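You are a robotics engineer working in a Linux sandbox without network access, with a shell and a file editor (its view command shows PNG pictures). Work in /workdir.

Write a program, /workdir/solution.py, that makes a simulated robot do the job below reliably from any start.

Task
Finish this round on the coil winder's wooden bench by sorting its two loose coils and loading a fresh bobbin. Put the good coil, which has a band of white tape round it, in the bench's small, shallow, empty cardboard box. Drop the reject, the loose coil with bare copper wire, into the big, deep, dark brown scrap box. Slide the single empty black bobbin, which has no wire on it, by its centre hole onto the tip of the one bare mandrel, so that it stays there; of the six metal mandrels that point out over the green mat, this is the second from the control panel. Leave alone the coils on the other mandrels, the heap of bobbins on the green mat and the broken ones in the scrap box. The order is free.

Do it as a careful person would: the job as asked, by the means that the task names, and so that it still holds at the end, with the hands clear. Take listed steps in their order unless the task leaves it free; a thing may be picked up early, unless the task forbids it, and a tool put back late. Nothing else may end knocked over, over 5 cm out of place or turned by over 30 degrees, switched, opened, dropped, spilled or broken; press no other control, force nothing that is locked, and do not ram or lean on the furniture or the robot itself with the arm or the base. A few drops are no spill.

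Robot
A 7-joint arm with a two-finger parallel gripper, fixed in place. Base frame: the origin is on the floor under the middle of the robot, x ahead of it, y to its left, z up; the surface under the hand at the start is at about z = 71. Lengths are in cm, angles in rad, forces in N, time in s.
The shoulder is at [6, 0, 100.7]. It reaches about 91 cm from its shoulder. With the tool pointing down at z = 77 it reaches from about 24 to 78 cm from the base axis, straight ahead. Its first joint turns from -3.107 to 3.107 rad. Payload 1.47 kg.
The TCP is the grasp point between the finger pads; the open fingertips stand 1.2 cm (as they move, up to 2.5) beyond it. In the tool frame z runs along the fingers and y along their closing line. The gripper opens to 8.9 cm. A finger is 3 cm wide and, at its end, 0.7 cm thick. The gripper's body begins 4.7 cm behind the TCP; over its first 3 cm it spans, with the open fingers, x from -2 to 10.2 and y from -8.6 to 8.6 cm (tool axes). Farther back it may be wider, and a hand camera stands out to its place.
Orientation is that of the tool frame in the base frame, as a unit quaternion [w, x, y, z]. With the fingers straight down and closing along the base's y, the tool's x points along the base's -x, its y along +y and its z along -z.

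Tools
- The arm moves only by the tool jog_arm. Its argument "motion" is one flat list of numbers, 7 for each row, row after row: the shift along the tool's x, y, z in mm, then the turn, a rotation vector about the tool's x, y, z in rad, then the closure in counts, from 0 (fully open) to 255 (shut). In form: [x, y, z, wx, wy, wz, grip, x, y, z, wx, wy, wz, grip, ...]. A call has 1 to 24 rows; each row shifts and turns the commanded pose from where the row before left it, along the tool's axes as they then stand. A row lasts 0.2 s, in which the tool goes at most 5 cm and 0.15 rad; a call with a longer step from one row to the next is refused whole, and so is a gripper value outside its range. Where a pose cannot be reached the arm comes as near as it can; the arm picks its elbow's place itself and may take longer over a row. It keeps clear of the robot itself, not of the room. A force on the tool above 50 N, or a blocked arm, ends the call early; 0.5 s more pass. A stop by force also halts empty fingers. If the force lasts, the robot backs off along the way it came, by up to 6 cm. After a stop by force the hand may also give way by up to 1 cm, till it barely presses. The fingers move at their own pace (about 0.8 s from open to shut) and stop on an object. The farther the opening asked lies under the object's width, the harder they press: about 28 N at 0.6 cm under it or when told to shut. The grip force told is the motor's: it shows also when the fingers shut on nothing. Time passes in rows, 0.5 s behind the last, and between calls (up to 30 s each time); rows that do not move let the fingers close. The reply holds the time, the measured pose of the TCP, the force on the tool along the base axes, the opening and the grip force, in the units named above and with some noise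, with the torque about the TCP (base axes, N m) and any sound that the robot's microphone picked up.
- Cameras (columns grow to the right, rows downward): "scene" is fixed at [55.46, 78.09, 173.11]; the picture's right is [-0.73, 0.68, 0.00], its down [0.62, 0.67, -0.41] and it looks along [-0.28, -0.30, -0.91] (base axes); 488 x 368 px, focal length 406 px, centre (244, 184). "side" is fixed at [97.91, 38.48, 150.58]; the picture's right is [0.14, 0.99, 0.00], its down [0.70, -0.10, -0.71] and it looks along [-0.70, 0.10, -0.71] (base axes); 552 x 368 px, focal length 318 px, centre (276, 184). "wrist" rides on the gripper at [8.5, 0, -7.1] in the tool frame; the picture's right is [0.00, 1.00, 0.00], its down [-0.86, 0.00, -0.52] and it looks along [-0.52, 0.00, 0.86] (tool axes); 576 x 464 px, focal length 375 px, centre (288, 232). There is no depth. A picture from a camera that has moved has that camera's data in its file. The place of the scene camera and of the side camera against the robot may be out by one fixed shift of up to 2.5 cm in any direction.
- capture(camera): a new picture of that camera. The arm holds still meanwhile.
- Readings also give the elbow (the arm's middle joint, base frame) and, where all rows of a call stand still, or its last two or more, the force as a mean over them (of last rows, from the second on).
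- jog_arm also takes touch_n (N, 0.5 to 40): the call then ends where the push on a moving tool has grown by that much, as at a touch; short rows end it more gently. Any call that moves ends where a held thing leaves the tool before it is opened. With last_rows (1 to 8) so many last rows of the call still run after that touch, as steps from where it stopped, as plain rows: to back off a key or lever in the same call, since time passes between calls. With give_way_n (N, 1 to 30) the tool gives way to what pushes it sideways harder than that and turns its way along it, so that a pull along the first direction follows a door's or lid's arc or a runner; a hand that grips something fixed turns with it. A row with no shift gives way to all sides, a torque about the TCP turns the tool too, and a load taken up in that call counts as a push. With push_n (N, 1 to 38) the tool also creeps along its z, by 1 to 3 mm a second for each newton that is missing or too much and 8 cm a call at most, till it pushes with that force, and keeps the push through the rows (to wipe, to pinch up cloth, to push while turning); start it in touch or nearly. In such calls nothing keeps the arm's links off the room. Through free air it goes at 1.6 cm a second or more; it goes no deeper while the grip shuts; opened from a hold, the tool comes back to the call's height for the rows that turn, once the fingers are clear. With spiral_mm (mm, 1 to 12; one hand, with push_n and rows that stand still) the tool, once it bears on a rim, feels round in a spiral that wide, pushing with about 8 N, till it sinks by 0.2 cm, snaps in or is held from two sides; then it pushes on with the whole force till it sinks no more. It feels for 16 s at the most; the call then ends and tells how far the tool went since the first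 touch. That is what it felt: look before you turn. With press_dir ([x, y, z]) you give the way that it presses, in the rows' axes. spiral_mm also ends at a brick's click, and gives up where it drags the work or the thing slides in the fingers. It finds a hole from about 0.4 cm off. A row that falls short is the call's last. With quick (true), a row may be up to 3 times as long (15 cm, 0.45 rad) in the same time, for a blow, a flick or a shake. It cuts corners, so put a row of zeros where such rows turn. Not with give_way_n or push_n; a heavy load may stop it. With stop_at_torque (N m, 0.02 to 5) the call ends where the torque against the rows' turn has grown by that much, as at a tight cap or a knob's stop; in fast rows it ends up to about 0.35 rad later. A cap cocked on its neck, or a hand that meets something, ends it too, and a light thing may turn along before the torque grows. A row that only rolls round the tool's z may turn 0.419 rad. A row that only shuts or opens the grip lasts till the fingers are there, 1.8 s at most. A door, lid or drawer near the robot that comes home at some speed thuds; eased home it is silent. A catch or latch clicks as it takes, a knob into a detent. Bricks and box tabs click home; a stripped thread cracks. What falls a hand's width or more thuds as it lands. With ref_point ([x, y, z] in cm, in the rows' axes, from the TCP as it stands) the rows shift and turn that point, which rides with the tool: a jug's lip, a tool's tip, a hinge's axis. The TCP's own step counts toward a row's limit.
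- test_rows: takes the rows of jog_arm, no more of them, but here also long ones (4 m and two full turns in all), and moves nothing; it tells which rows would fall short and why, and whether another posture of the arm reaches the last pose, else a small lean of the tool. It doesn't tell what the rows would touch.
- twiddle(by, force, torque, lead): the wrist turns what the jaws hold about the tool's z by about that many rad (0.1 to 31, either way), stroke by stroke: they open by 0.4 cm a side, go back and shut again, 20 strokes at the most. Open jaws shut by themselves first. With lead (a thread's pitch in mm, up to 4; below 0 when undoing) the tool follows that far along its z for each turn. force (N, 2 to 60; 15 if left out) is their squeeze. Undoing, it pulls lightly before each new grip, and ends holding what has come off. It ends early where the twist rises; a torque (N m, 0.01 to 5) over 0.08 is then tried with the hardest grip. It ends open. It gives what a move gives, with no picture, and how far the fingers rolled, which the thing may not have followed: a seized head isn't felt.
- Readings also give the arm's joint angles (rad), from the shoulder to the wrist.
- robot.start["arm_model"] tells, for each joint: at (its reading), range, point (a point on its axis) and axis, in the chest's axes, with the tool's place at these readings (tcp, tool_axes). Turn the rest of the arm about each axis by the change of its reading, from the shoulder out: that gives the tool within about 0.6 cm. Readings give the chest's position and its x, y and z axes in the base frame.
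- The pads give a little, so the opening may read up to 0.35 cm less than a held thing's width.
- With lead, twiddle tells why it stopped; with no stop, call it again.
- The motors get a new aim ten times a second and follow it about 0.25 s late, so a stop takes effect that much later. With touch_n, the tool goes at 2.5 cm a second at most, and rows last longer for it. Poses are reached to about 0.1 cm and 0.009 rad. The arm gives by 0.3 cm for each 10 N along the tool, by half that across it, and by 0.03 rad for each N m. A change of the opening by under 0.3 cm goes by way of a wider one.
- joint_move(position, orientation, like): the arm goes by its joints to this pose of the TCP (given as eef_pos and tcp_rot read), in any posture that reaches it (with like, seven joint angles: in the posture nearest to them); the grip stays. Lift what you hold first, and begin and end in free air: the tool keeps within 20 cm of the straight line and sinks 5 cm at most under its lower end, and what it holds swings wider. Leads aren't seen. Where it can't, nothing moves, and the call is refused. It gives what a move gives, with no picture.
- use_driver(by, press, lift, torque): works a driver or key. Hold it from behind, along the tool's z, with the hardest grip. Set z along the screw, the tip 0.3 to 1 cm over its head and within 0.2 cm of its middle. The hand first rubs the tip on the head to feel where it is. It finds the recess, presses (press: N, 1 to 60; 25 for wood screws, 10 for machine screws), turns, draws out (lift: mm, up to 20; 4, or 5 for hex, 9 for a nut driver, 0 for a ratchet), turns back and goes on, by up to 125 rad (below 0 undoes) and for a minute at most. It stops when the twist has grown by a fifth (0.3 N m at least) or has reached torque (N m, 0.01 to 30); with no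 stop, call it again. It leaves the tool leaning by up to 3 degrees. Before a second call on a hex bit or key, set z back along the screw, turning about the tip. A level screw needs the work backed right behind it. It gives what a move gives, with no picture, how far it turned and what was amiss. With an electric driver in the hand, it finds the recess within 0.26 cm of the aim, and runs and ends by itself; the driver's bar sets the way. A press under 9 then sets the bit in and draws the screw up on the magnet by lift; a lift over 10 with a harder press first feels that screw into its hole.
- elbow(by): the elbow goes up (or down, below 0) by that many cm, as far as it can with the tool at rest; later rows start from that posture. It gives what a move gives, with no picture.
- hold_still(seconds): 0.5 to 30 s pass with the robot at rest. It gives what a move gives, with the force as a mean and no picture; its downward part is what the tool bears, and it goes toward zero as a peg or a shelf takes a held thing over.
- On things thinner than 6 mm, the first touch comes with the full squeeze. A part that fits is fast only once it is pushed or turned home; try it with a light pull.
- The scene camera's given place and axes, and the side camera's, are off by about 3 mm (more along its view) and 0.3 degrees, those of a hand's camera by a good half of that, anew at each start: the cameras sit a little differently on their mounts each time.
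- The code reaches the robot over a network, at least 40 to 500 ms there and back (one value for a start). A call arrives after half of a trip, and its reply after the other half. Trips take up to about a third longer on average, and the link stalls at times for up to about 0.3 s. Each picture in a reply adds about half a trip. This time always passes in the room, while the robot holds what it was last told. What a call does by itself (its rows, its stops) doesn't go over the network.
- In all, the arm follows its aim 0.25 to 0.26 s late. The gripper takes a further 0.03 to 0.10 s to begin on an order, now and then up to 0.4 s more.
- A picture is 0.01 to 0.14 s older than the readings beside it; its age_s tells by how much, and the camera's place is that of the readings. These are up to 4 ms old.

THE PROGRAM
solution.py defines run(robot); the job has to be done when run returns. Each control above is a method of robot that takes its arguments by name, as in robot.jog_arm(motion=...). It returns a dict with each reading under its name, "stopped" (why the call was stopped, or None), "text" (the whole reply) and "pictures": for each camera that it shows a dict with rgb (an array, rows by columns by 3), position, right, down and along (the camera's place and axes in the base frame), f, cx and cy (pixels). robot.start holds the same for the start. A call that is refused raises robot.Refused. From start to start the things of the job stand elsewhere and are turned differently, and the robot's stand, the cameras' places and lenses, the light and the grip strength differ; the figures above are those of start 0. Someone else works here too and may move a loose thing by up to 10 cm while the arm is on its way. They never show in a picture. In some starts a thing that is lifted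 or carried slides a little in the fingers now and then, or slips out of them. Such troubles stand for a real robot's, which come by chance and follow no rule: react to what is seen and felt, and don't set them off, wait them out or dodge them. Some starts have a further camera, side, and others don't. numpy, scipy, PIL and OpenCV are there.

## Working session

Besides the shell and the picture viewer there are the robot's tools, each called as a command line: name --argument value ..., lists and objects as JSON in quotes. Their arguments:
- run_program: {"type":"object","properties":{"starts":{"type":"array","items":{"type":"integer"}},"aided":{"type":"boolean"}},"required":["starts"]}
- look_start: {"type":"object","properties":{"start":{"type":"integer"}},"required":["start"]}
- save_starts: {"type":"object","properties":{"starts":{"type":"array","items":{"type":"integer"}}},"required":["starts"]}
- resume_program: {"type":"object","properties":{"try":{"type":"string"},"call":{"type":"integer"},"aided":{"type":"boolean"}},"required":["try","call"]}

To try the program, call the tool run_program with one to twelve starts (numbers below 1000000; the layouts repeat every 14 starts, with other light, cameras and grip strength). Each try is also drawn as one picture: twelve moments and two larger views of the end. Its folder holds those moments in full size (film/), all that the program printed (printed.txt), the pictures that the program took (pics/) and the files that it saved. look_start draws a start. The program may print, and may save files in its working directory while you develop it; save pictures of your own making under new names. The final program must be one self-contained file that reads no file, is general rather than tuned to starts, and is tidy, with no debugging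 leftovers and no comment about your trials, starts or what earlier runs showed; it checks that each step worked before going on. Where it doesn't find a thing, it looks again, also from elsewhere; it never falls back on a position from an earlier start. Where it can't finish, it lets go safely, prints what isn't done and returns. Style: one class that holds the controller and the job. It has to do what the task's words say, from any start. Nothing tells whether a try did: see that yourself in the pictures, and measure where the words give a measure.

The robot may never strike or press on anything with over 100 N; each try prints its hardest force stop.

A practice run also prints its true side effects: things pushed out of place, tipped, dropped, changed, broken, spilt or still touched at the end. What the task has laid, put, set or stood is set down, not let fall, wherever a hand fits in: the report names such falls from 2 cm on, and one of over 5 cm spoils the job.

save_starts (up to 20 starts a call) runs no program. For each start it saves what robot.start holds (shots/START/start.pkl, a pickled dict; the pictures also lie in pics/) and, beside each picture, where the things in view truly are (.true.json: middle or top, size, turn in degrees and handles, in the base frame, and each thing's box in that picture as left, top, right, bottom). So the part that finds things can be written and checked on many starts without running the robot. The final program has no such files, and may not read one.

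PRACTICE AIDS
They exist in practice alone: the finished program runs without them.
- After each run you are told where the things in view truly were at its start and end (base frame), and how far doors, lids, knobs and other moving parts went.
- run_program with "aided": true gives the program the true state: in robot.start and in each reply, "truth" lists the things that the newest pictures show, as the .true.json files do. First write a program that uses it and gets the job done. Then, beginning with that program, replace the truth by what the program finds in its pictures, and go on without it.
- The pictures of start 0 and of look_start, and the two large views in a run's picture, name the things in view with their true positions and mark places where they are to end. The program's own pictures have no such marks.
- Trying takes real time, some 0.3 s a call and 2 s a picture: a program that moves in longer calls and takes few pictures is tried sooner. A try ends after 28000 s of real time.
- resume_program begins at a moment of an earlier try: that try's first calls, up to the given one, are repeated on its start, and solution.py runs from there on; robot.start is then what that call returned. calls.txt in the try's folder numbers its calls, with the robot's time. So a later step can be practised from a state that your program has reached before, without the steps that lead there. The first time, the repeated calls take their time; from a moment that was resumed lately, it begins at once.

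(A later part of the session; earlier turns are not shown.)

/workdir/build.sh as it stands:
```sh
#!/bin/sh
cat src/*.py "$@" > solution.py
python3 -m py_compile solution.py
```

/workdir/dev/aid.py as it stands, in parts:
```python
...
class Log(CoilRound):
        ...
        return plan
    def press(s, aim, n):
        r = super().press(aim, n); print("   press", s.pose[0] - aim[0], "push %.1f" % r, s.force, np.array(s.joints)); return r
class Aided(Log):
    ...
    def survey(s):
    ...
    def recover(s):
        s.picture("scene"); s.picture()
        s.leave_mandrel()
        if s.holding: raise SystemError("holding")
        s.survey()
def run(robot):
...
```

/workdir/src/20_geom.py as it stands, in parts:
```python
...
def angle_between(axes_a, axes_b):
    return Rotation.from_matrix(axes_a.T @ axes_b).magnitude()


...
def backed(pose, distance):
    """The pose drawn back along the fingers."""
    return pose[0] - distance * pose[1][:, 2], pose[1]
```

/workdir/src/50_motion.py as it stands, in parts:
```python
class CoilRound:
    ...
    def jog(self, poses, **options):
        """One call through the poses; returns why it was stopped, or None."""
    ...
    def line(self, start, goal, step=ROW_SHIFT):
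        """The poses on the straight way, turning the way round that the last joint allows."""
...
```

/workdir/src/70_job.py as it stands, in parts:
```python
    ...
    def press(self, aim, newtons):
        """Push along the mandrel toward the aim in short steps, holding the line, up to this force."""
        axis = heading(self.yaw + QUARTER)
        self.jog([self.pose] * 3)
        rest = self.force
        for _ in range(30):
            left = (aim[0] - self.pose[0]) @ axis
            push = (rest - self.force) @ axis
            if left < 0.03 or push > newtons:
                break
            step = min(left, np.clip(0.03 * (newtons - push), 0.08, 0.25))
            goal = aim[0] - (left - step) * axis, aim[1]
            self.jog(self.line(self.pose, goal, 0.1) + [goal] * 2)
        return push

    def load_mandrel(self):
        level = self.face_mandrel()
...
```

run_program --starts '[0]' --aided true

```text
start 0: the program crashed; ended at 171 s after 126 calls; force stops 0; side effects: none; picture: runs/010_start0/film.png
truly, at the start (base frame, cm): taped coil middle [37.8, 61.4, 71.9], turned -130.0 degrees; empty packing box middle [62.8, 42.0, 74.5], turned 169.0 degrees; loosely wound reject coil middle [20.6, 49.4, 71.9], turned 113.0 degrees; brown scrap box middle [10.2, 72.2, 78.0], turned -97.0 degrees; empty bobbin middle [32.7, 40.2, 71.9], turned 53.0 degrees; second side A mandrel top [37.6, 79.8, 94.1], turned 0.0 degrees
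truly, at the end (base frame, cm): taped coil middle [64.6, 42.9, 72.3], turned 11.0 degrees; empty packing box middle [62.8, 42.0, 74.5], turned 169.0 degrees; loosely wound reject coil middle [10.1, 71.8, 72.3], turned -5.0 degrees; brown scrap box middle [10.2, 72.2, 78.0], turned -97.0 degrees; empty bobbin middle [37.6, 79.9, 93.7], turned -85.0 degrees; second side A mandrel top [37.6, 79.8, 94.1], turned 0.0 degrees; emergency stop knob middle [-0.5, 81.0, 94.6], slid to 0.0 (shut 0.0, open 0.7); yellow reset button middle [3.7, 83.0, 93.5], slid to -0.0 (shut 0.0, open 0.4); turret clamp lever middle [18.0, 82.2, 91.4], turned to -0.0 degrees (shut 0.0, open 55.0); red stop button middle [7.9, 84.1, 93.3], slid to -0.0 (shut 0.0, open 0.4); wound coil middle [27.6, 79.8, 93.7], turned 0.0 degrees; broken bobbin middle [13.8, 65.8, 72.3], turned -20.0 degrees; green start button middle [12.5, 85.4, 93.1], slid to -0.0 (shut 0.0, open 0.4); tape strip middle [28.7, 70.7, 80.0], turned 4.0 degrees; tape strip length middle [28.6, 71.9, 80.0], turned to -0.1 degrees (shut 0.0, open 110.0); tape strip middle [30.1, 70.9, 80.0], turned 4.0 degrees
truly, parts that move: emergency stop knob slides from 0 (shut) to 7 (open) mm: 0 at the start, 0 to 0 on the way, 0 at the end; yellow reset button slides from 0 (shut) to 4 (open) mm: -0 at the start, -0 to -0 on the way, -0 at the end; turret clamp lever turns from 0 (shut) to 55 (open) degrees: -0 at the start, -0 to -0 on the way, -0 at the end; red stop button slides from 0 (shut) to 4 (open) mm: -0 at the start, -0 to -0 on the way, -0 at the end; green start button slides from 0 (shut) to 4 (open) mm: -0 at the start, -0 to -0 on the way, -0 at the end; tape strip length turns from 0 (shut) to 110 (open) degrees: -0.1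 at the start, -0.1 to -0.1 on the way, -0.1 at the end; tape strip end turns from 0 (shut) to 110 (open) degrees: -0 at the start, -0 to 71.7 on the way, -0 at the end; turret handle turns from 0 (shut) to 180 (open) degrees: 0 at the start, 0 to 0 on the way, -0 at the end
 -28.14   4.56] [ 1.24  0.94 -0.24  1.3   2.51  0.86 -2.48]
empty bobbin: the arm fell short of its path (None)
   to look 0 [ 38.   -34.64 105.24] tw 1.0 lean 0.70 room 25.5
   to look 0 [ 10.   -30.64 105.24] tw 0.6 lean 0.70 room 28.4
   to look 0 [-14.   -18.64 105.24] tw 0.1 lean 0.70 room 20.8
Traceback (most recent call last):
  File "solution.py", line 533, in run
    self.deliver(kind)
    ~~~~~~~~~~~~^^^^^^
  File "solution.py", line 573, in deliver
    s.kind = kind; print("==", kind, "t=%.0f calls=%d pics=%d" % (s.clock, s.calls, s.n)); super().deliver(kind)
                                                                                           ~~~~~~~~~~~~~~~^^^^^^
  File "solution.py", line 519, in deliver
    self.load_mandrel()
    ~~~~~~~~~~~~~~~~~^^
  File "solution.py", line 509, in load_mandrel
    self.move(backed((tip, level), 8), step=1.5)
    ~~~~~~~~~^^^^^^^^^^^^^^^^^^^^^^^^^^^^^^^^^^^
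  File "solution.py", line 197, in move
    self.follow(self.line(self.pose, goal, step))
    ~~~~~~~~~~~^^^^^^^^^^^^^^^^^^^^^^^^^^^^^^^^^^
  File "solution.py", line 194, in follow
    raise RuntimeError(f"the arm fell short of its path ({stopped})")
RuntimeError: the arm fell short of its path (None)

During handling of the above exception, another exception occurred:

Traceback (most recent call last):
  File "solution.py", line 634, in run
    s = Aided(robot); s.run(); print("t=%.0f calls=%d pics=%d" % (s.clock, s.calls, s.n))
                      ~~~~~^^
  File "solution.py", line 537, in run
    self.recover()
    ~~~~~~~~~~~~^^
  File "solution.py", line 632, in recover
    s.survey()
    ~~~~~~~~^^
  File "solution.py", line 599, in survey
    for p in s.parts: s.look_aslant(p.centre)
                      ~~~~~~~~~~~~~^^^^^^^^^^
  File "solution.py", line 344, in look_aslant
    return self.look(centre, views, avoid)
           ~~~~~~~~~^^^^^^^^^^^^^^^^^^^^^^
  File "solution.py", line 330, in look
    self.travel([[pose] for _, pose in options], "to look")
    ~~~~~~~~~~~^^^^^^^^^^^^^^^^^^^^^^^^^^^^^^^^^^^^^^^^^^^^
  File "solution.py", line 575, in travel
    plan = super().travel(plans, purpose)
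  File "solution.py", line 308, in travel
    raise RuntimeError(f"no clear way {purpose}")
RuntimeError: no clear way to look
```

```bash
cd /workdir; head -30 runs/010_start0/printed.txt | cut -c1-220; tail -45 runs/010_start0/calls.txt | cut -c1-200
```

```text
   to look 0 [-14.   -18.64 105.24] tw 0.1 lean 0.70 room 25.9
   to look 0 [ 10.   -30.64 105.24] tw 0.6 lean 0.70 room 38.3
   to look 0 [ 38.   -34.64 105.24] tw 1.0 lean 0.70 room 41.4
   to look 0 [ 19.57 -12.48  79.81] tw -1.5 lean 0.00 room 6.2
   to look 0 [  3.14 -22.64  79.81] tw -1.4 lean 0.00 room 6.6
   to look 0 [ 14.47 -33.68  79.81] tw -1.4 lean 0.00 room 8.1
== good coil t=19 calls=7 pics=6
   to the good coil 0 [12.97 -8.67 73.62] tw -1.8 lean 0.00 room 2.5
   into the packing box 0 [ 39.38 -27.51  74.37] tw 1.1 lean 0.20 room 2.1
   [stop 44.8] stopped in row 2: the force on the tool changed by as much as was asked; the commanded pose now lies on the row's line, as far along as the tool got [64.2  42.59 74.4 ] 2.54
== reject coil t=51 calls=21 pics=9
   to the reject coil 0 [ -4.23 -20.67  73.62] tw 2.3 lean 0.00 room 4.1
   into the scrap box 0 [-14.84  -0.53  82.2 ] tw -0.1 lean 0.40 room 2.1
== empty bobbin t=84 calls=34 pics=12
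   to the empty bobbin 0 [  7.87 -29.87  73.62] tw -0.1 lean 0.00 room 12.8
   held [0.03 0.   1.7 ] {'name': 'empty bobbin', 'centre': [37.5, 73.6, 93.6], 'size': [2.6, 2.4, 1.9], 'yaw': 52.0, 'tilt': 90, 'foot_top_z': [92.3, 94.9]}
   press [ 0.02 -1.2   0.01] push 12.3 [ -3.56 -12.42   1.06] [ 1.25  0.95 -0.26  1.28  2.51  0.85 -2.46]
   depth 0.68 90
   press [ 0.   -0.25 -0.02] push 28.0 [ -8.72 -28.14   4.56] [ 1.24  0.94 -0.24  1.3   2.51  0.86 -2.48]
empty bobbin: the arm fell short of its path (None)
   to look 0 [ 38.   -34.64 105.24] tw 1.0 lean 0.70 room 25.5
   to look 0 [ 10.   -30.64 105.24] tw 0.6 lean 0.70 room 28.4
   to look 0 [-14.   -18.64 105.24] tw 0.1 lean 0.70 room 20.8
Traceback (most recent call last):
  File "solution.py", line 533, in run
    self.deliver(kind)
    ~~~~~~~~~~~~^^^^^^
  File "solution.py", line 573, in deliver
    s.kind = kind; print("==", kind, "t=%.0f calls=%d pics=%d" % (s.clock, s.calls, s.n)); super().deliver(kind)
                                                                                           ~~~~~~~~~~~~~~~^^^^^^
82 113.6 s jog_arm
83 114.8 s jog_arm
84 116.3 s jog_arm
85 117.9 s jog_arm
86 119.5 s jog_arm
87 121.0 s jog_arm
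88 122.6 s jog_arm
89 124.2 s jog_arm
90 125.5 s jog_arm
91 126.7 s jog_arm
92 127.8 s jog_arm
93 127.9 s capture
94 129.3 s jog_arm
95 130.9 s jog_arm
96 132.1 s jog_arm
97 133.0 s jog_arm
98 134.2 s jog_arm
99 135.8 s jog_arm
100 137.3 s jog_arm
101 138.9 s jog_arm
102 140.4 s jog_arm
103 142.0 s jog_arm
104 143.6 s jog_arm
105 145.2 s jog_arm
106 146.7 s jog_arm
107 148.3 s jog_arm
108 150.1 s jog_arm
109 151.6 s jog_arm
110 153.0 s jog_arm
111 154.2 s jog_arm
112 155.5 s jog_arm
113 155.6 s capture
114 155.7 s capture
115 156.7 s jog_arm
116 160.4 s jog_arm
117 162.0 s jog_arm
118 162.1 s test_rows
119 165.2 s jog_arm
120 165.3 s capture
121 165.5 s test_rows
122 168.4 s jog_arm
123 168.5 s capture
124 168.7 s test_rows
125 170.6 s jog_arm
126 170.7 s capture
```

View /workdir/runs/010_start0/film.png

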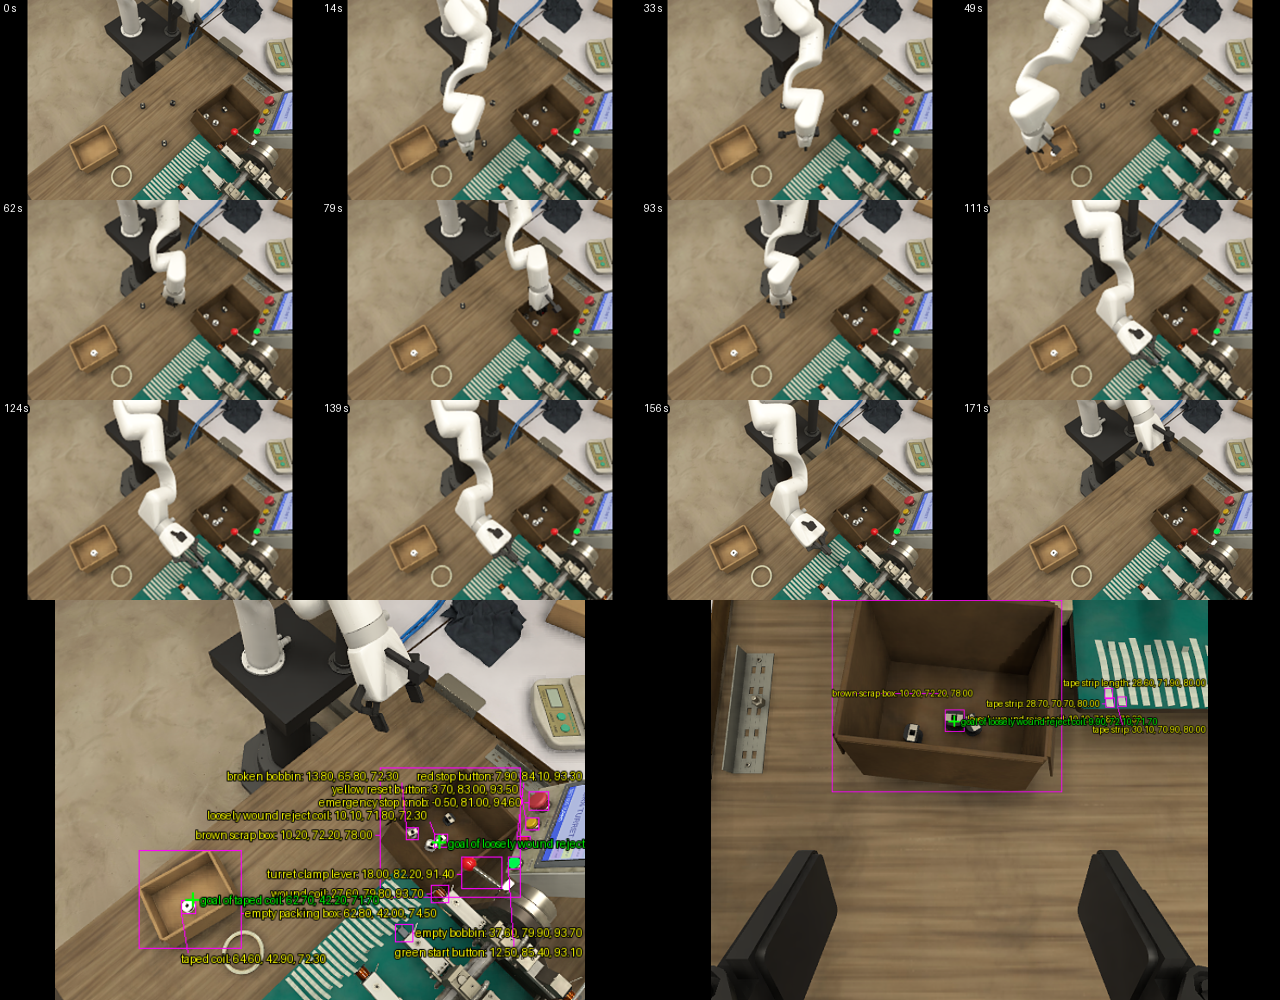

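```bash
cd /workdir; python3 - <<'E'
import re
s=open('src/70_job.py').read()
s=s.replace("""            self.jog(self.line(self.pose, goal, 0.1) + [goal] * 2)
        return push
""","""            self.jog(self.line(self.pose, goal, 0.1) + [goal] * 2)
        self.jog([backed(self.pose, 0.03 * max(push, 0))])
        return push
""")
open('src/70_job.py','w').write(s)
s=open('dev/aid.py').read()
s=s.replace("""    def press(s, aim, n):
        r = super().press(aim, n); print(""","""    def jog(s, poses, **k):
        r = super().jog(poses, **k)
        f = sys._getframe(1); names = [f.f_code.co_name, f.f_back.f_code.co_name, f.f_back.f_back.f_code.co_name]
        if "settle" in names or "press" in names: open("fine.txt", "a").write("%s err %s %.3f F %s\\n" % ("settle" if "settle" in names else "press", (s.pose[0] - poses[-1][0]) @ s.pose[1], angle_between(s.pose[1], poses[-1][1]), s.force @ s.pose[1]))
        return r
    def press(s, aim, n):
        r = super().press(aim, n); print(""")
s=s.replace("""        if s.holding: raise SystemError("holding")
        s.survey()""","""        if s.holding: raise SystemError("holding")
        s.survey()""")
open('dev/aid.py','w').write(s)
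E
./build.sh dev/aid.py
```

```text
(no output)
```

run_program --starts '[10,2,3,7]' --aided true

```text
start 10: the program crashed; ended at 88 s after 98 calls; force stops 0; side effects: reject coil is still touched; picture: runs/011_start10/film.png
truly, at the start (base frame, cm): taped coil middle [52.7, 43.6, 71.9], turned 130.0 degrees; empty packing box middle [41.8, 18.0, 74.5], turned 123.0 degrees; loosely wound reject coil middle [35.6, 39.7, 71.9], turned 54.0 degrees; brown scrap box middle [34.8, 68.9, 78.0], turned 39.0 degrees; empty bobbin middle [30.7, 31.3, 71.9], turned -91.0 degrees; second side A mandrel top [58.2, 54.6, 94.1], turned -45.0 degrees; wound coil middle [51.2, 61.7, 93.7], turned -45.0 degrees; tape strip middle [45.5, 54.5, 80.0], turned -41.0 degrees; tape strip middle [46.7, 53.6, 80.0], turned -41.0 degrees; tape strip length middle [46.3, 55.4, 80.0], turned to -0.1 degrees (shut 0.0, open 110.0); tape strip middle [47.8, 52.7, 80.0], turned -41.0 degrees; tape strip length middle [47.5, 54.5, 80.0], turned to -0.1 degrees (shut 0.0, open 110.0); tape strip middle [48.7, 51.6, 80.0], turned -41.0 degrees; tape strip middle [49.6, 50.5, 80.0], turned -41.0 degrees; tape strip length middle [47.1, 56.3, 80.0], turned to 0.1 degrees (shut 0.0, open 110.0); tape strip length middle [48.5, 53.6, 80.0], turned to -0.1 degrees (shut 0.0, open 110.0)
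truly, at the end (base frame, cm): taped coil middle [41.2, 17.8, 72.3], turned 100.0 degrees; empty packing box middle [41.9, 18.1, 74.5], turned 123.0 degrees; loosely wound reject coil middle [35.6, 39.7, 77.7], turned 54.0 degrees; brown scrap box middle [34.8, 68.9, 78.0], turned 39.0 degrees; empty bobbin middle [30.7, 31.3, 71.9], turned -91.0 degrees; second side A mandrel top [58.2, 54.6, 94.1], turned -45.0 degrees; broken bobbin middle [40.8, 66.7, 72.3], turned 35.0 degrees; wound coil middle [51.2, 61.7, 93.7], turned -45.0 degrees; broken bobbin middle [33.8, 71.5, 72.3], turned 75.0 degrees; wound coil middle [65.3, 47.5, 93.7], turned -45.0 degrees; turret clamp lever middle [46.0, 70.1, 91.4], turned to -0.0 degrees (shut 0.0, open 55.0); started masking tape roll middle [70.1, 32.5, 71.4], turned -45.0 degrees; broken bobbin middle [36.7, 76.0, 72.3], turned 115.0 degrees; tape strip middle [71.5, 28.6, 80.0], turned -40.0 degrees; tape strip length middle [73.1, 30.5, 80.0], turned to 0.1 degrees (shut 0.0, open 110.0); tape strip length middle [73.8, 31.4, 80.0], turned to -0.0 degrees (shut 0.0, open 110.0)
truly, parts that move: tape strip length turns from 0 (shut) to 110 (open) degrees: -0.1 at the start, -0.1 to -0.1 on the way, -0.1 at the end; tape strip length turns from 0 (shut) to 110 (open) degrees: -0.1 at the start, -0.1 to -0.1 on the way, -0.1 at the end; tape strip length turns from 0 (shut) to 110 (open) degrees: 0.1 at the start, 0.1 to 0.1 on the way, 0.1 at the end; tape strip length turns from 0 (shut) to 110 (open) degrees: -0.1 at the start, -0.1 to -0.1 on the way, -0.1 at the end; emergency stop knob slides from 0 (shut) to 7 (open) mm: 0 at the start, 0 to 0 on the way, 0 at the end; yellow reset button slides from 0 (shut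) to 4 (open) mm: -0 at the start, -0 to -0 on the way, -0 at the end; turret clamp lever turns from 0 (shut) to 55 (open) degrees: -0 at the start, -0 to -0 on the way, -0 at the end; red stop button slides from 0 (shut) to 4 (open) mm: -0 at the start, -0 to -0 on the way, -0 at the end
k 0 [ 10.   -30.64 105.24] tw -0.1 lean 0.70 room 38.3
   to look 0 [ 38.   -34.64 105.24] tw 0.6 lean 0.70 room 41.4
   to look 0 [12.85 -8.54 79.81] tw 2.6 lean 0.00 room 4.6
   to look 0 [  1.93 -22.18  79.81] tw 2.1 lean 0.00 room 5.8
   to look 0 [  4.41 -31.58  79.81] tw 2.1 lean 0.00 room 7.0
== good coil t=25 calls=8 pics=6
   to the good coil 0 [16.58 -2.82 74.01] tw -0.1 lean 0.40 room 0.4
   into the packing box 0 [ 27.05 -27.75  74.02] tw -0.3 lean 0.00 room 2.0
   [stop 54.8] stopped in row 2: the force on the tool changed by as much as was asked; the commanded pose now lies on the row's line, as far along as the tool got [41.71 17.91 74.95] 2.53
== reject coil t=60 calls=23 pics=9
   to the reject coil 0 [  7.33 -16.79  73.62] tw -1.6 lean 0.00 room 3.5
reject coil: no clear way into the scrap box
Traceback (most recent call last):
  File "solution.py", line 534, in run
    self.deliver(kind)
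    ~~~~~~~~~~~~^^^^^^
  File "solution.py", line 574, in deliver
    s.kind = kind; print("==", kind, "t=%.0f calls=%d pics=%d" % (s.clock, s.calls, s.n)); super().deliver(kind)
                                                                                           ~~~~~~~~~~~~~~~^^^^^^
  File "solution.py", line 524, in deliver
    self.confirm_in(shape, self.put_in(shape))
                           ~~~~~~~~~~~^^^^^^^
  File "solution.py", line 430, in put_in
    high, low = self.travel(self.releases(box, box.contents), f"into the {box.name}")
                ~~~~~~~~~~~^^^^^^^^^^^^^^^^^^^^^^^^^^^^^^^^^^^^^^^^^^^^^^^^^^^^^^^^^^
  File "solution.py", line 576, in travel
    plan = super().travel(plans, purpose)
  File "solution.py", line 308, in travel
    raise RuntimeError(f"no clear way {purpose}")
RuntimeError: no clear way into the scrap box

During handling of the above exception, another exception occurred:

Traceback (most recent call last):
  File "solution.py", line 640, in run
    s = Aided(robot); s.run(); print("t=%.0f calls=%d pics=%d" % (s.clock, s.calls, s.n))
                      ~~~~~^^
  File "solution.py", line 538, in run
    self.recover()
    ~~~~~~~~~~~~^^
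  File "solution.py", line 637, in recover
    if s.holding: raise SystemError("holding")
                  ^^^^^^^^^^^^^^^^^^^^^^^^^^^^
SystemError: holding

start 2: the program ran to its end; ended at 185 s after 126 calls; force stops 0; side effects: none; picture: runs/011_start2/film.png
truly, at the start (base frame, cm): taped coil middle [51.0, -42.1, 71.9], turned 136.0 degrees; empty packing box middle [39.6, -70.9, 74.5], turned 130.0 degrees; loosely wound reject coil middle [44.4, -21.3, 71.9], turned 133.0 degrees; brown scrap box middle [60.2, -8.1, 78.0], turned -177.0 degrees; empty bobbin middle [41.9, -32.0, 71.9], turned 168.0 degrees; second side A mandrel top [69.8, -37.6, 94.1], turned -90.0 degrees
truly, at the end (base frame, cm): taped coil middle [41.3, -73.3, 72.3], turned 149.0 degrees; empty packing box middle [39.2, -70.6, 74.5], turned 130.0 degrees; loosely wound reject coil middle [60.0, -6.2, 72.3], turned 161.0 degrees; brown scrap box middle [60.2, -8.1, 78.0], turned -177.0 degrees; empty bobbin middle [69.9, -37.6, 93.7], turned -90.0 degrees; second side A mandrel top [69.8, -37.6, 94.1], turned -90.0 degrees; wound coil middle [69.8, -27.6, 93.7], turned -90.0 degrees; broken bobbin middle [54.5, -12.7, 72.3], turned -101.0 degrees; wound coil middle [69.8, -47.6, 93.7], turned -90.0 degrees; broken bobbin middle [59.5, -10.8, 72.3], turned -141.0 degrees; turret clamp lever middle [72.2, -18.0, 91.4], turned to -0.0 degrees (shut 0.0, open 55.0); wound coil middle [69.8, -57.6, 93.7], turned -90.0 degrees; broken bobbin middle [56.6, -2.8, 72.3], turned 179.0 degrees; started masking tape roll middle [60.5, -61.6, 71.4], turned -90.0 degrees; green start button middle [75.4, -12.5, 93.1], slid to -0.0 (shut 0.0, open 0.4);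 empty bobbin middle [77.8, -50.9, 80.9], turned -147.0 degrees
truly, parts that move: emergency stop knob slides from 0 (shut) to 7 (open) mm: 0 at the start, 0 to 0 on the way, 0 at the end; yellow reset button slides from 0 (shut) to 4 (open) mm: -0 at the start, -0 to -0 on the way, -0 at the end; turret clamp lever turns from 0 (shut) to 55 (open) degrees: -0 at the start, -0 to -0 on the way, -0 at the end; red stop button slides from 0 (shut) to 4 (open) mm: -0 at the start, -0 to -0 on the way, -0 at the end; green start button slides from 0 (shut) to 4 (open) mm: -0 at the start, -0 to -0 on the way, -0 at the end; tape strip length turns from 0 (shut) to 110 (open) degrees: -0.1 at the start, -0.1 to -0.1 on the way, -0.1 at the end; tape strip length turns from 0 (shut) to 110 (open) degrees: -0.1 at the start, -0.1 to -0.1 on the way, -0.1 at the end; tape strip length turns from 0 (shut) to 110 (open) degrees: -0.1 at the start, -0.1 to -0.1 on the way, -0.1 at the end
   to look 0 [ 38.   -34.64 105.24] tw 1.3 lean 0.70 room 41.4
   to look 0 [ 10.   -30.64 105.24] tw 1.0 lean 0.70 room 38.3
   to look 0 [-14.   -18.64 105.24] tw 0.3 lean 0.70 room 25.9
   to look 0 [24.9  -9.07 79.81] tw -0.7 lean 0.00 room 3.3
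   to look 0 [  3.84 -13.7   79.81] tw -0.7 lean 0.00 room 3.2
   to look 0 [ 14.8  -18.17  79.81] tw -0.7 lean 0.00 room 6.0
== good coil t=23 calls=8 pics=6
   to the good coil 0 [17.27 -9.07 73.62] tw -1.6 lean 0.00 room 3.1
   into the packing box 0 [ 47.27 -19.    74.71] tw -0.9 lean 0.60 room 1.6
   [stop 47.0] stopped in row 2: the force on the tool changed by as much as was asked; the commanded pose now lies on the row's line, as far along as the tool got [ 41.06 -72.18  74.77] 2.58
== reject coil t=54 calls=22 pics=9
   to the reject coil 0 [ -3.26 -15.96  73.87] tw -1.9 lean 0.20 room 3.0
   into the scrap box 0 [-18.77   0.02  74.02] tw -1.8 lean 0.00 room 1.8
   [stop 85.0] stopped in row 17: the force on the tool changed by as much as was asked; the commanded pose now lies on the row's line, as far along as the tool got [59.99 -6.01 74.64] 2.56
== empty bobbin t=91 calls=36 pics=12
   to the empty bobbin 0 [  7.17 -18.17  73.62] tw -1.1 lean 0.00 room 8.7
   held [0.01 0.   1.7 ] {'name': 'empty bobbin', 'centre': [63.4, -37.7, 93.6], 'size': [2.6, 2.4, 1.9], 'yaw': -91.0, 'tilt': 90, 'foot_top_z': [92.4, 94.8]}
   press [-1.25 -0.02 -0.02] push 12.2 [-2.6  2.3 -0.1] [-1.34  0.79  0.74  1.76  2.04  0.75 -2.82]
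   depth 0.68 91
   press [-0.26  0.2  -0.13] push 26.0 [-6.7 -2.8  2. ] [-1.36  0.79  0.76  1.78  2.04  0.75 -2.84]
   depth 1.98 90
done {'good coil', 'reject coil', 'empty bobbin'}
t=184 calls=96 pics=19

start 3: the program ran to its end; ended at 189 s after 144 calls; force stops 0; side effects: none; picture: runs/011_start3/film.png
truly, at the start (base frame, cm): taped coil middle [40.9, 58.8, 71.9], turned 2.0 degrees; empty packing box middle [63.3, 37.9, 74.5], turned -1.0 degrees; loosely wound reject coil middle [28.1, 55.8, 71.9], turned -111.0 degrees; brown scrap box middle [1.8, 74.0, 78.0], turned -32.0 degrees; empty bobbin middle [35.4, 36.8, 71.9], turned -101.0 degrees; second side A mandrel top [37.6, 79.8, 94.1], turned 0.0 degrees
truly, at the end (base frame, cm): taped coil middle [64.9, 39.1, 72.3], turned -69.0 degrees; empty packing box middle [63.3, 37.9, 74.5], turned -1.0 degrees; loosely wound reject coil middle [0.8, 72.2, 72.3], turned -53.0 degrees; brown scrap box middle [1.8, 74.0, 78.0], turned -32.0 degrees; empty bobbin middle [37.6, 79.9, 93.7], turned 0.0 degrees; second side A mandrel top [37.6, 79.8, 94.1], turned 0.0 degrees; wound coil middle [27.6, 79.8, 93.7], turned 0.0 degrees; wound coil middle [47.6, 79.8, 93.7], turned 0.0 degrees; started masking tape roll middle [58.6, 62.6, 71.4], turned 0.0 degrees; wound coil middle [57.6, 79.8, 93.7], turned 0.0 degrees; turret clamp lever middle [18.0, 82.2, 91.4], turned to -0.0 degrees (shut 0.0, open 55.0); empty bobbin middle [55.4, 85.5, 80.9], turned -137.0 degrees; empty bobbin middle [50.9, 87.8, 80.9], turned -57.0 degrees; tape strip length middle [67.2, 74.4, 80.0], turned to 0.0 degrees (shut 0.0, open 110.0); empty bobbin middle [52.4, 89.4, 83.1], turned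 136.0 degrees; empty bobbin middle [54.6, 88.1, 81.2], turned -157.0 degrees
truly, parts that move: emergency stop knob slides from 0 (shut) to 7 (open) mm: 0 at the start, 0 to 0 on the way, 0 at the end; yellow reset button slides from 0 (shut) to 4 (open) mm: -0 at the start, -0 to -0 on the way, -0 at the end; turret clamp lever turns from 0 (shut) to 55 (open) degrees: -0 at the start, -0 to -0 on the way, -0 at the end; red stop button slides from 0 (shut) to 4 (open) mm: -0 at the start, -0 to -0 on the way, -0 at the end; green start button slides from 0 (shut) to 4 (open) mm: -0 at the start, -0 to -0 on the way, -0 at the end; tape strip length turns from 0 (shut) to 110 (open) degrees: -0.1 at the start, -0.1 to 0 on the way, 0 at the end; tape strip length turns from 0 (shut) to 110 (open) degrees: -0.1 at the start, -0.1 to -0.1 on the way, -0.1 at the end; tape strip length turns from 0 (shut) to 110 (open) degrees: 0.1 at the start, 0.1 to 0.1 on the way, 0.1 at the end
   to look 0 [ 38.   -34.64 105.24] tw 1.0 lean 0.70 room 41.4
   to look 0 [ 10.   -30.64 105.24] tw 0.6 lean 0.70 room 38.3
   to look 0 [-14.   -18.64 105.24] tw 0.1 lean 0.70 room 25.9
   to look 0 [ 22.67 -15.08  79.81] tw -1.4 lean 0.00 room 8.2
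   to look 0 [ 10.64 -16.24  79.81] tw -1.3 lean 0.00 room 5.7
   to look 0 [ 17.17 -37.08  79.81] tw -1.3 lean 0.00 room 7.9
== good coil t=19 calls=7 pics=6
   to the good coil 0 [ 16.07 -11.27  73.62] tw -1.0 lean 0.00 room 4.2
   into the packing box 0 [ 39.69 -31.28  74.37] tw -1.8 lean 0.20 room 2.0
   [stop 43.3] stopped in row 2: the force on the tool changed by as much as was asked; the commanded pose now lies on the row's line, as far along as the tool got [64.49 38.81 74.63] 2.36
== reject coil t=48 calls=21 pics=9
   to the reject coil 0 [  3.27 -14.27  73.62] tw -1.6 lean 0.00 room 7.3
   into the scrap box 0 [-24.11   1.7   74.37] tw -1.0 lean 0.20 room 1.4
   [stop 79.7] stopped in row 17: the force on the tool changed by as much as was asked; the commanded pose now lies on the row's line, as far along as the tool got [ 0.77 71.77 74.3 ] 2.58
== empty bobbin t=86 calls=37 pics=12
   to the empty bobbin 0 [ 10.57 -33.27  73.62] tw -1.1 lean 0.00 room 8.2
   held [-0.34  0.    2.05] {'name': 'empty bobbin', 'centre': [37.5, 74.0, 93.1], 'size': [2.6, 2.4, 1.9], 'yaw': 0.0, 'tilt': 87, 'foot_top_z': [91.9, 94.4]}
   press [-0.12 -1.77  0.04] push 12.9 [ 0.6 -3.4 -2. ] [ 0.41  1.74  1.55  1.38 -0.36 -0.23 -1.36]
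   depth 0.08 92
   held [-0.7   0.    1.93] {'name': 'empty bobbin', 'centre': [37.4, 74.0, 93.0], 'size': [2.6, 2.4, 1.9], 'yaw': 1.0, 'tilt': 92, 'foot_top_z': [91.7, 94.2]}
   press [ 0.05 -1.18  0.03] push 13.5 [ 1.5 -0.9 -0.7] [ 0.44  1.74  1.55  1.33 -0.38 -0.21 -1.34]
   depth 0.78 92
   press [-0.26 -0.26  0.03] push 27.4 [ 1.8 -2.2 -0.7] [ 0.43  1.76  1.56  1.35 -0.43 -0.21 -1.32]
   depth 1.98 90
done {'good coil', 'empty bobbin', 'reject coil'}
t=189 calls=112 pics=21

start 7: the program crashed; ended at 143 s after 215 calls; force stops 0; side effects: reject coil is still touched; picture: runs/011_start7/film.png
truly, at the start (base frame, cm): taped coil middle [42.6, 57.8, 71.9], turned 20.0 degrees; empty packing box middle [53.6, 40.0, 74.5], turned 108.0 degrees; loosely wound reject coil middle [22.1, 56.1, 71.9], turned -170.0 degrees; brown scrap box middle [7.2, 66.7, 78.0], turned -1.0 degrees; empty bobbin middle [36.3, 52.1, 71.9], turned 168.0 degrees; second side A mandrel top [37.6, 74.8, 94.1], turned 0.0 degrees; emergency stop knob middle [-0.5, 76.0, 94.6], slid to 0.0 (shut 0.0, open 0.7); yellow reset button middle [3.7, 78.0, 93.5], slid to -0.0 (shut 0.0, open 0.4); red stop button middle [7.9, 79.1, 93.3], slid to -0.0 (shut 0.0, open 0.4)
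truly, at the end (base frame, cm): taped coil middle [54.2, 41.5, 72.3], turned 85.0 degrees; empty packing box middle [53.6, 39.6, 74.5], turned 108.0 degrees; loosely wound reject coil middle [5.4, 66.8, 91.9], turned 134.0 degrees; brown scrap box middle [7.2, 66.7, 78.0], turned -1.0 degrees; empty bobbin middle [36.3, 52.1, 71.9], turned 168.0 degrees; second side A mandrel top [37.6, 74.8, 94.1], turned 0.0 degrees; emergency stop knob middle [-0.5, 76.0, 94.6], slid to 0.0 (shut 0.0, open 0.7); yellow reset button middle [3.7, 78.0, 93.5], slid to -0.0 (shut 0.0, open 0.4); red stop button middle [7.9, 79.1, 93.3], slid to -0.0 (shut 0.0, open 0.4); green start button middle [12.5, 80.4, 93.1], slid to -0.0 (shut 0.0, open 0.4); turret clamp lever middle [18.0, 77.2, 91.4], turned to -0.0 degrees (shut 0.0, open 55.0); broken bobbin middle [8.0, 69.4, 72.3], turned 35.0 degrees; broken bobbin middle [10.3, 61.1, 72.3], turned -5.0 degrees; broken bobbin middle [13.1, 70.9, 72.3], turned 75.0 degrees; wound coil middle [27.6, 74.8, 93.7], turned 0.0 degrees; wound coil middle [27.6, 98.5, 100.7], turned 0.0 degrees
truly, parts that move: emergency stop knob slides from 0 (shut) to 7 (open) mm: 0 at the start, 0 to 0 on the way, 0 at the end; yellow reset button slides from 0 (shut) to 4 (open) mm: -0 at the start, -0 to -0 on the way, -0 at the end; red stop button slides from 0 (shut) to 4 (open) mm: -0 at the start, -0 to -0 on the way, -0 at the end; turret clamp lever turns from 0 (shut) to 55 (open) degrees: -0 at the start, -0 to -0 on the way, -0 at the end; green start button slides from 0 (shut) to 4 (open) mm: -0 at the start, -0 to -0 on the way, -0 at the end; tape strip length turns from 0 (shut) to 110 (open) degrees: -0.1 at the start, -0.1 to -0.1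 on the way, -0.1 at the end; tape strip length turns from 0 (shut) to 110 (open) degrees: -0.1 at the start, -0.1 to -0.1 on the way, -0.1 at the end; tape strip length turns from 0 (shut) to 110 (open) degrees: -0.1 at the start, -0.1 to -0.1 on the way, -0.1 at the end
an 0.70 room 26.4
   to look 0 [-14.    -1.69  98.25] tw 0.1 lean 0.10 room 3.5
   to look 0 [10.4  -9.24 79.81] tw 2.3 lean 0.00 room 3.4
   to look 0 [ 4.9  -8.97 79.81] tw -1.2 lean 0.00 room 3.2
   to look 0 [18.07 -9.16 79.81] tw -0.5 lean 0.00 room 3.6
== good coil t=76 calls=17 pics=14
   to the good coil 0 [17.77 -7.27 73.62] tw -2.2 lean 0.00 room 2.3
   into the packing box 0 [ 29.4  -23.66  74.37] tw -0.8 lean 0.20 room 2.1
   [stop 103.0] stopped in row 2: the force on the tool changed by as much as was asked; the commanded pose now lies on the row's line, as far along as the tool got [54.24 41.42 74.21] 2.56
== reject coil t=108 calls=31 pics=17
   to the reject coil 0 [-2.34 -8.9  73.87] tw -1.1 lean 0.20 room 2.1
   into the scrap box 0 [-19.32   1.66  74.02] tw -2.4 lean 0.00 room 1.3
   [stop 140.2] stopped in row 16: the force on the tool changed by as much as was asked; the commanded pose now lies on the row's line, as far along as the tool got [ 5.43 66.66 75.06] 2.36
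reject coil: the hand met something on the way into the scrap box
Traceback (most recent call last):
  File "solution.py", line 534, in run
    self.deliver(kind)
    ~~~~~~~~~~~~^^^^^^
  File "solution.py", line 574, in deliver
    s.kind = kind; print("==", kind, "t=%.0f calls=%d pics=%d" % (s.clock, s.calls, s.n)); super().deliver(kind)
                                                                                           ~~~~~~~~~~~~~~~^^^^^^
  File "solution.py", line 524, in deliver
    self.confirm_in(shape, self.put_in(shape))
                           ~~~~~~~~~~~^^^^^^^
  File "solution.py", line 439, in put_in
    raise RuntimeError(f"the hand met something on the way into the {box.name}")
RuntimeError: the hand met something on the way into the scrap box

During handling of the above exception, another exception occurred:

Traceback (most recent call last):
  File "solution.py", line 640, in run
    s = Aided(robot); s.run(); print("t=%.0f calls=%d pics=%d" % (s.clock, s.calls, s.n))
                      ~~~~~^^
  File "solution.py", line 538, in run
    self.recover()
    ~~~~~~~~~~~~^^
  File "solution.py", line 637, in recover
    if s.holding: raise SystemError("holding")
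                  ^^^^^^^^^^^^^^^^^^^^^^^^^^^^
SystemError: holding
```

```bash
cd /workdir; head -20 runs/011_start7/printed.txt | cut -c1-250; cat runs/011_start2/fine.txt | head -60
```

```text
   to look 0 [-14.   -18.64 105.24] tw 0.1 lean 0.70 room 25.9
   to look 0 [ 10.   -30.64 105.24] tw 0.7 lean 0.70 room 38.3
   to look 0 [ 38.   -34.64 105.24] tw 1.1 lean 0.70 room 41.4
   to look 7 [ 21.52 -21.27  87.09] tw -2.1 lean 0.00 room 8.0
   to look 7 [  4.52 -21.52  87.09] tw -2.1 lean 0.00 room 11.9
   to look 8 [ 18.72 -25.52  87.09] tw -1.9 lean 0.00 room 7.9
== good coil t=37 calls=8 pics=6
good coil: no clear way to the good coil
   to look 0 [ 37.7  -24.56 106.95] tw 0.4 lean 0.40 room 27.3
   to look 0 [ 10.   -30.64 105.24] tw 0.7 lean 0.70 room 26.4
   to look 0 [-14.    -1.69  98.25] tw 0.1 lean 0.10 room 3.5
   to look 0 [10.4  -9.24 79.81] tw 2.3 lean 0.00 room 3.4
   to look 0 [ 4.9  -8.97 79.81] tw -1.2 lean 0.00 room 3.2
   to look 0 [18.07 -9.16 79.81] tw -0.5 lean 0.00 room 3.6
== good coil t=76 calls=17 pics=14
   to the good coil 0 [17.77 -7.27 73.62] tw -2.2 lean 0.00 room 2.3
   into the packing box 0 [ 29.4  -23.66  74.37] tw -0.8 lean 0.20 room 2.1
   [stop 103.0] stopped in row 2: the force on the tool changed by as much as was asked; the commanded pose now lies on the row's line, as far along as the tool got [54.24 41.42 74.21] 2.56
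== reject coil t=108 calls=31 pics=17
   to the reject coil 0 [-2.34 -8.9  73.87] tw -1.1 lean 0.20 room 2.1
settle err [ 0.02 -0.08  0.01] 0.004 F [-0.93  0.34 -0.6 ]
settle err [-0.07  0.04 -0.03] 0.007 F [-0.69  1.22  0.35]
settle err [ 0.05 -0.1   0.04] 0.005 F [-0.01  0.42 -0.8 ]
settle err [-0.03  0.07 -0.02] 0.005 F [-0.5   0.52  0.1 ]
settle err [-0.15 -0.02 -0.01] 0.006 F [-0.   0.9  0.3]
settle err [0.02 0.03 0.04] 0.010 F [0.7  0.51 0.6 ]
settle err [-0.03  0.01 -0.03] 0.007 F [ 0.4 -0.5 -0.1]
settle err [-0.03  0.02 -0.03] 0.003 F [ 0.6  0.9 -0.9]
settle err [-0.04  0.   -0.03] 0.003 F [ 0.6 -0.2  0.5]
press err [0. 0. 0.] 0.001 F [-0.11 -0.01 -0.02]
press err [ 0.05 -0.03  0.02] 0.006 F [-0.07 -0.12  0.17]
press err [ 0.05  0.07 -0.08] 0.003 F [-0.01  0.01 -0.24]
press err [ 0.   -0.09  0.08] 0.003 F [ 0.05 -0.12  0.12]
press err [ 0.    0.01 -0.07] 0.003 F [ 0.06 -0.19  0.36]
press err [-0.03 -0.03 -0.14] 0.003 F [ 1.43 -3.57 -6.93]
press err [-0.03 -0.03 -0.11] 0.004 F [ 1.5  -3.32 -6.89]
press err [-0.03 -0.   -0.05] 0.007 F [ 0.91 -4.28 -8.51]
press err [-0.01  0.   -0.06] 0.003 F [  1.41  -5.78 -11.68]
press err [-0.02  0.03 -0.05] 0.001 F [  2.33  -5.71 -12.2 ]
press err [ 0.   -0.01  0.38] 0.005 F [-0.11 -2.29 -2.61]
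settle err [ 0.07  0.02 -0.  ] 0.006 F [ 1.  -0.7 -0.1]
settle err [0.06 0.02 0.  ] 0.005 F [ 0.4 -0.   0.6]
settle err [-0.09 -0.08 -0.01] 0.006 F [-1.6   0.4   0.19]
settle err [-0.04  0.1  -0.09] 0.006 F [ 0.2 -0.1 -0. ]
settle err [ 0.05 -0.1   0.06] 0.006 F [ 0.99 -0.7   1.31]
press err [-0.01  0.02 -0.01] 0.000 F [0.44 0.01 0.34]
press err [-0.04  0.08  0.04] 0.006 F [-0.21  0.14 -0.21]
press err [ 0.08 -0.02 -0.03] 0.006 F [-0.02 -0.06 -0.21]
press err [ 0.05  0.01 -0.21] 0.002 F [ 2.29 -0.59 -4.3 ]
press err [ 0.03  0.08 -0.21] 0.002 F [ 3.61 -2.36 -9.78]
press err [-0.01  0.09 -0.2 ] 0.013 F [  5.48  -2.03 -13.08]
press err [-0.    0.12 -0.19] 0.004 F [  5.88  -2.96 -18.54]
press err [-0.02  0.08 -0.03] 0.005 F [  5.93  -2.51 -17.55]
press err [ 0.04  0.02 -0.02] 0.006 F [  4.84  -2.07 -16.68]
press err [ 0.02  0.   -0.  ] 0.006 F [  4.61  -2.4  -16.96]
press err [-0.    0.02  0.22] 0.006 F [  5.71  -0.44 -14.94]
press err [ 0.01  0.02 -0.17] 0.002 F [  5.18  -1.08 -16.21]
press err [ 0.01  0.02 -0.24] 0.002 F [  6.22  -1.74 -20.16]
press err [ 0.01  0.02 -0.13] 0.003 F [  7.97  -2.6  -23.69]
press err [ 0.01  0.02 -0.07] 0.005 F [  8.54  -3.01 -25.63]
press err [-0.14 -0.22  0.75] 0.006 F [ 2.    2.81 -6.7 ]
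```

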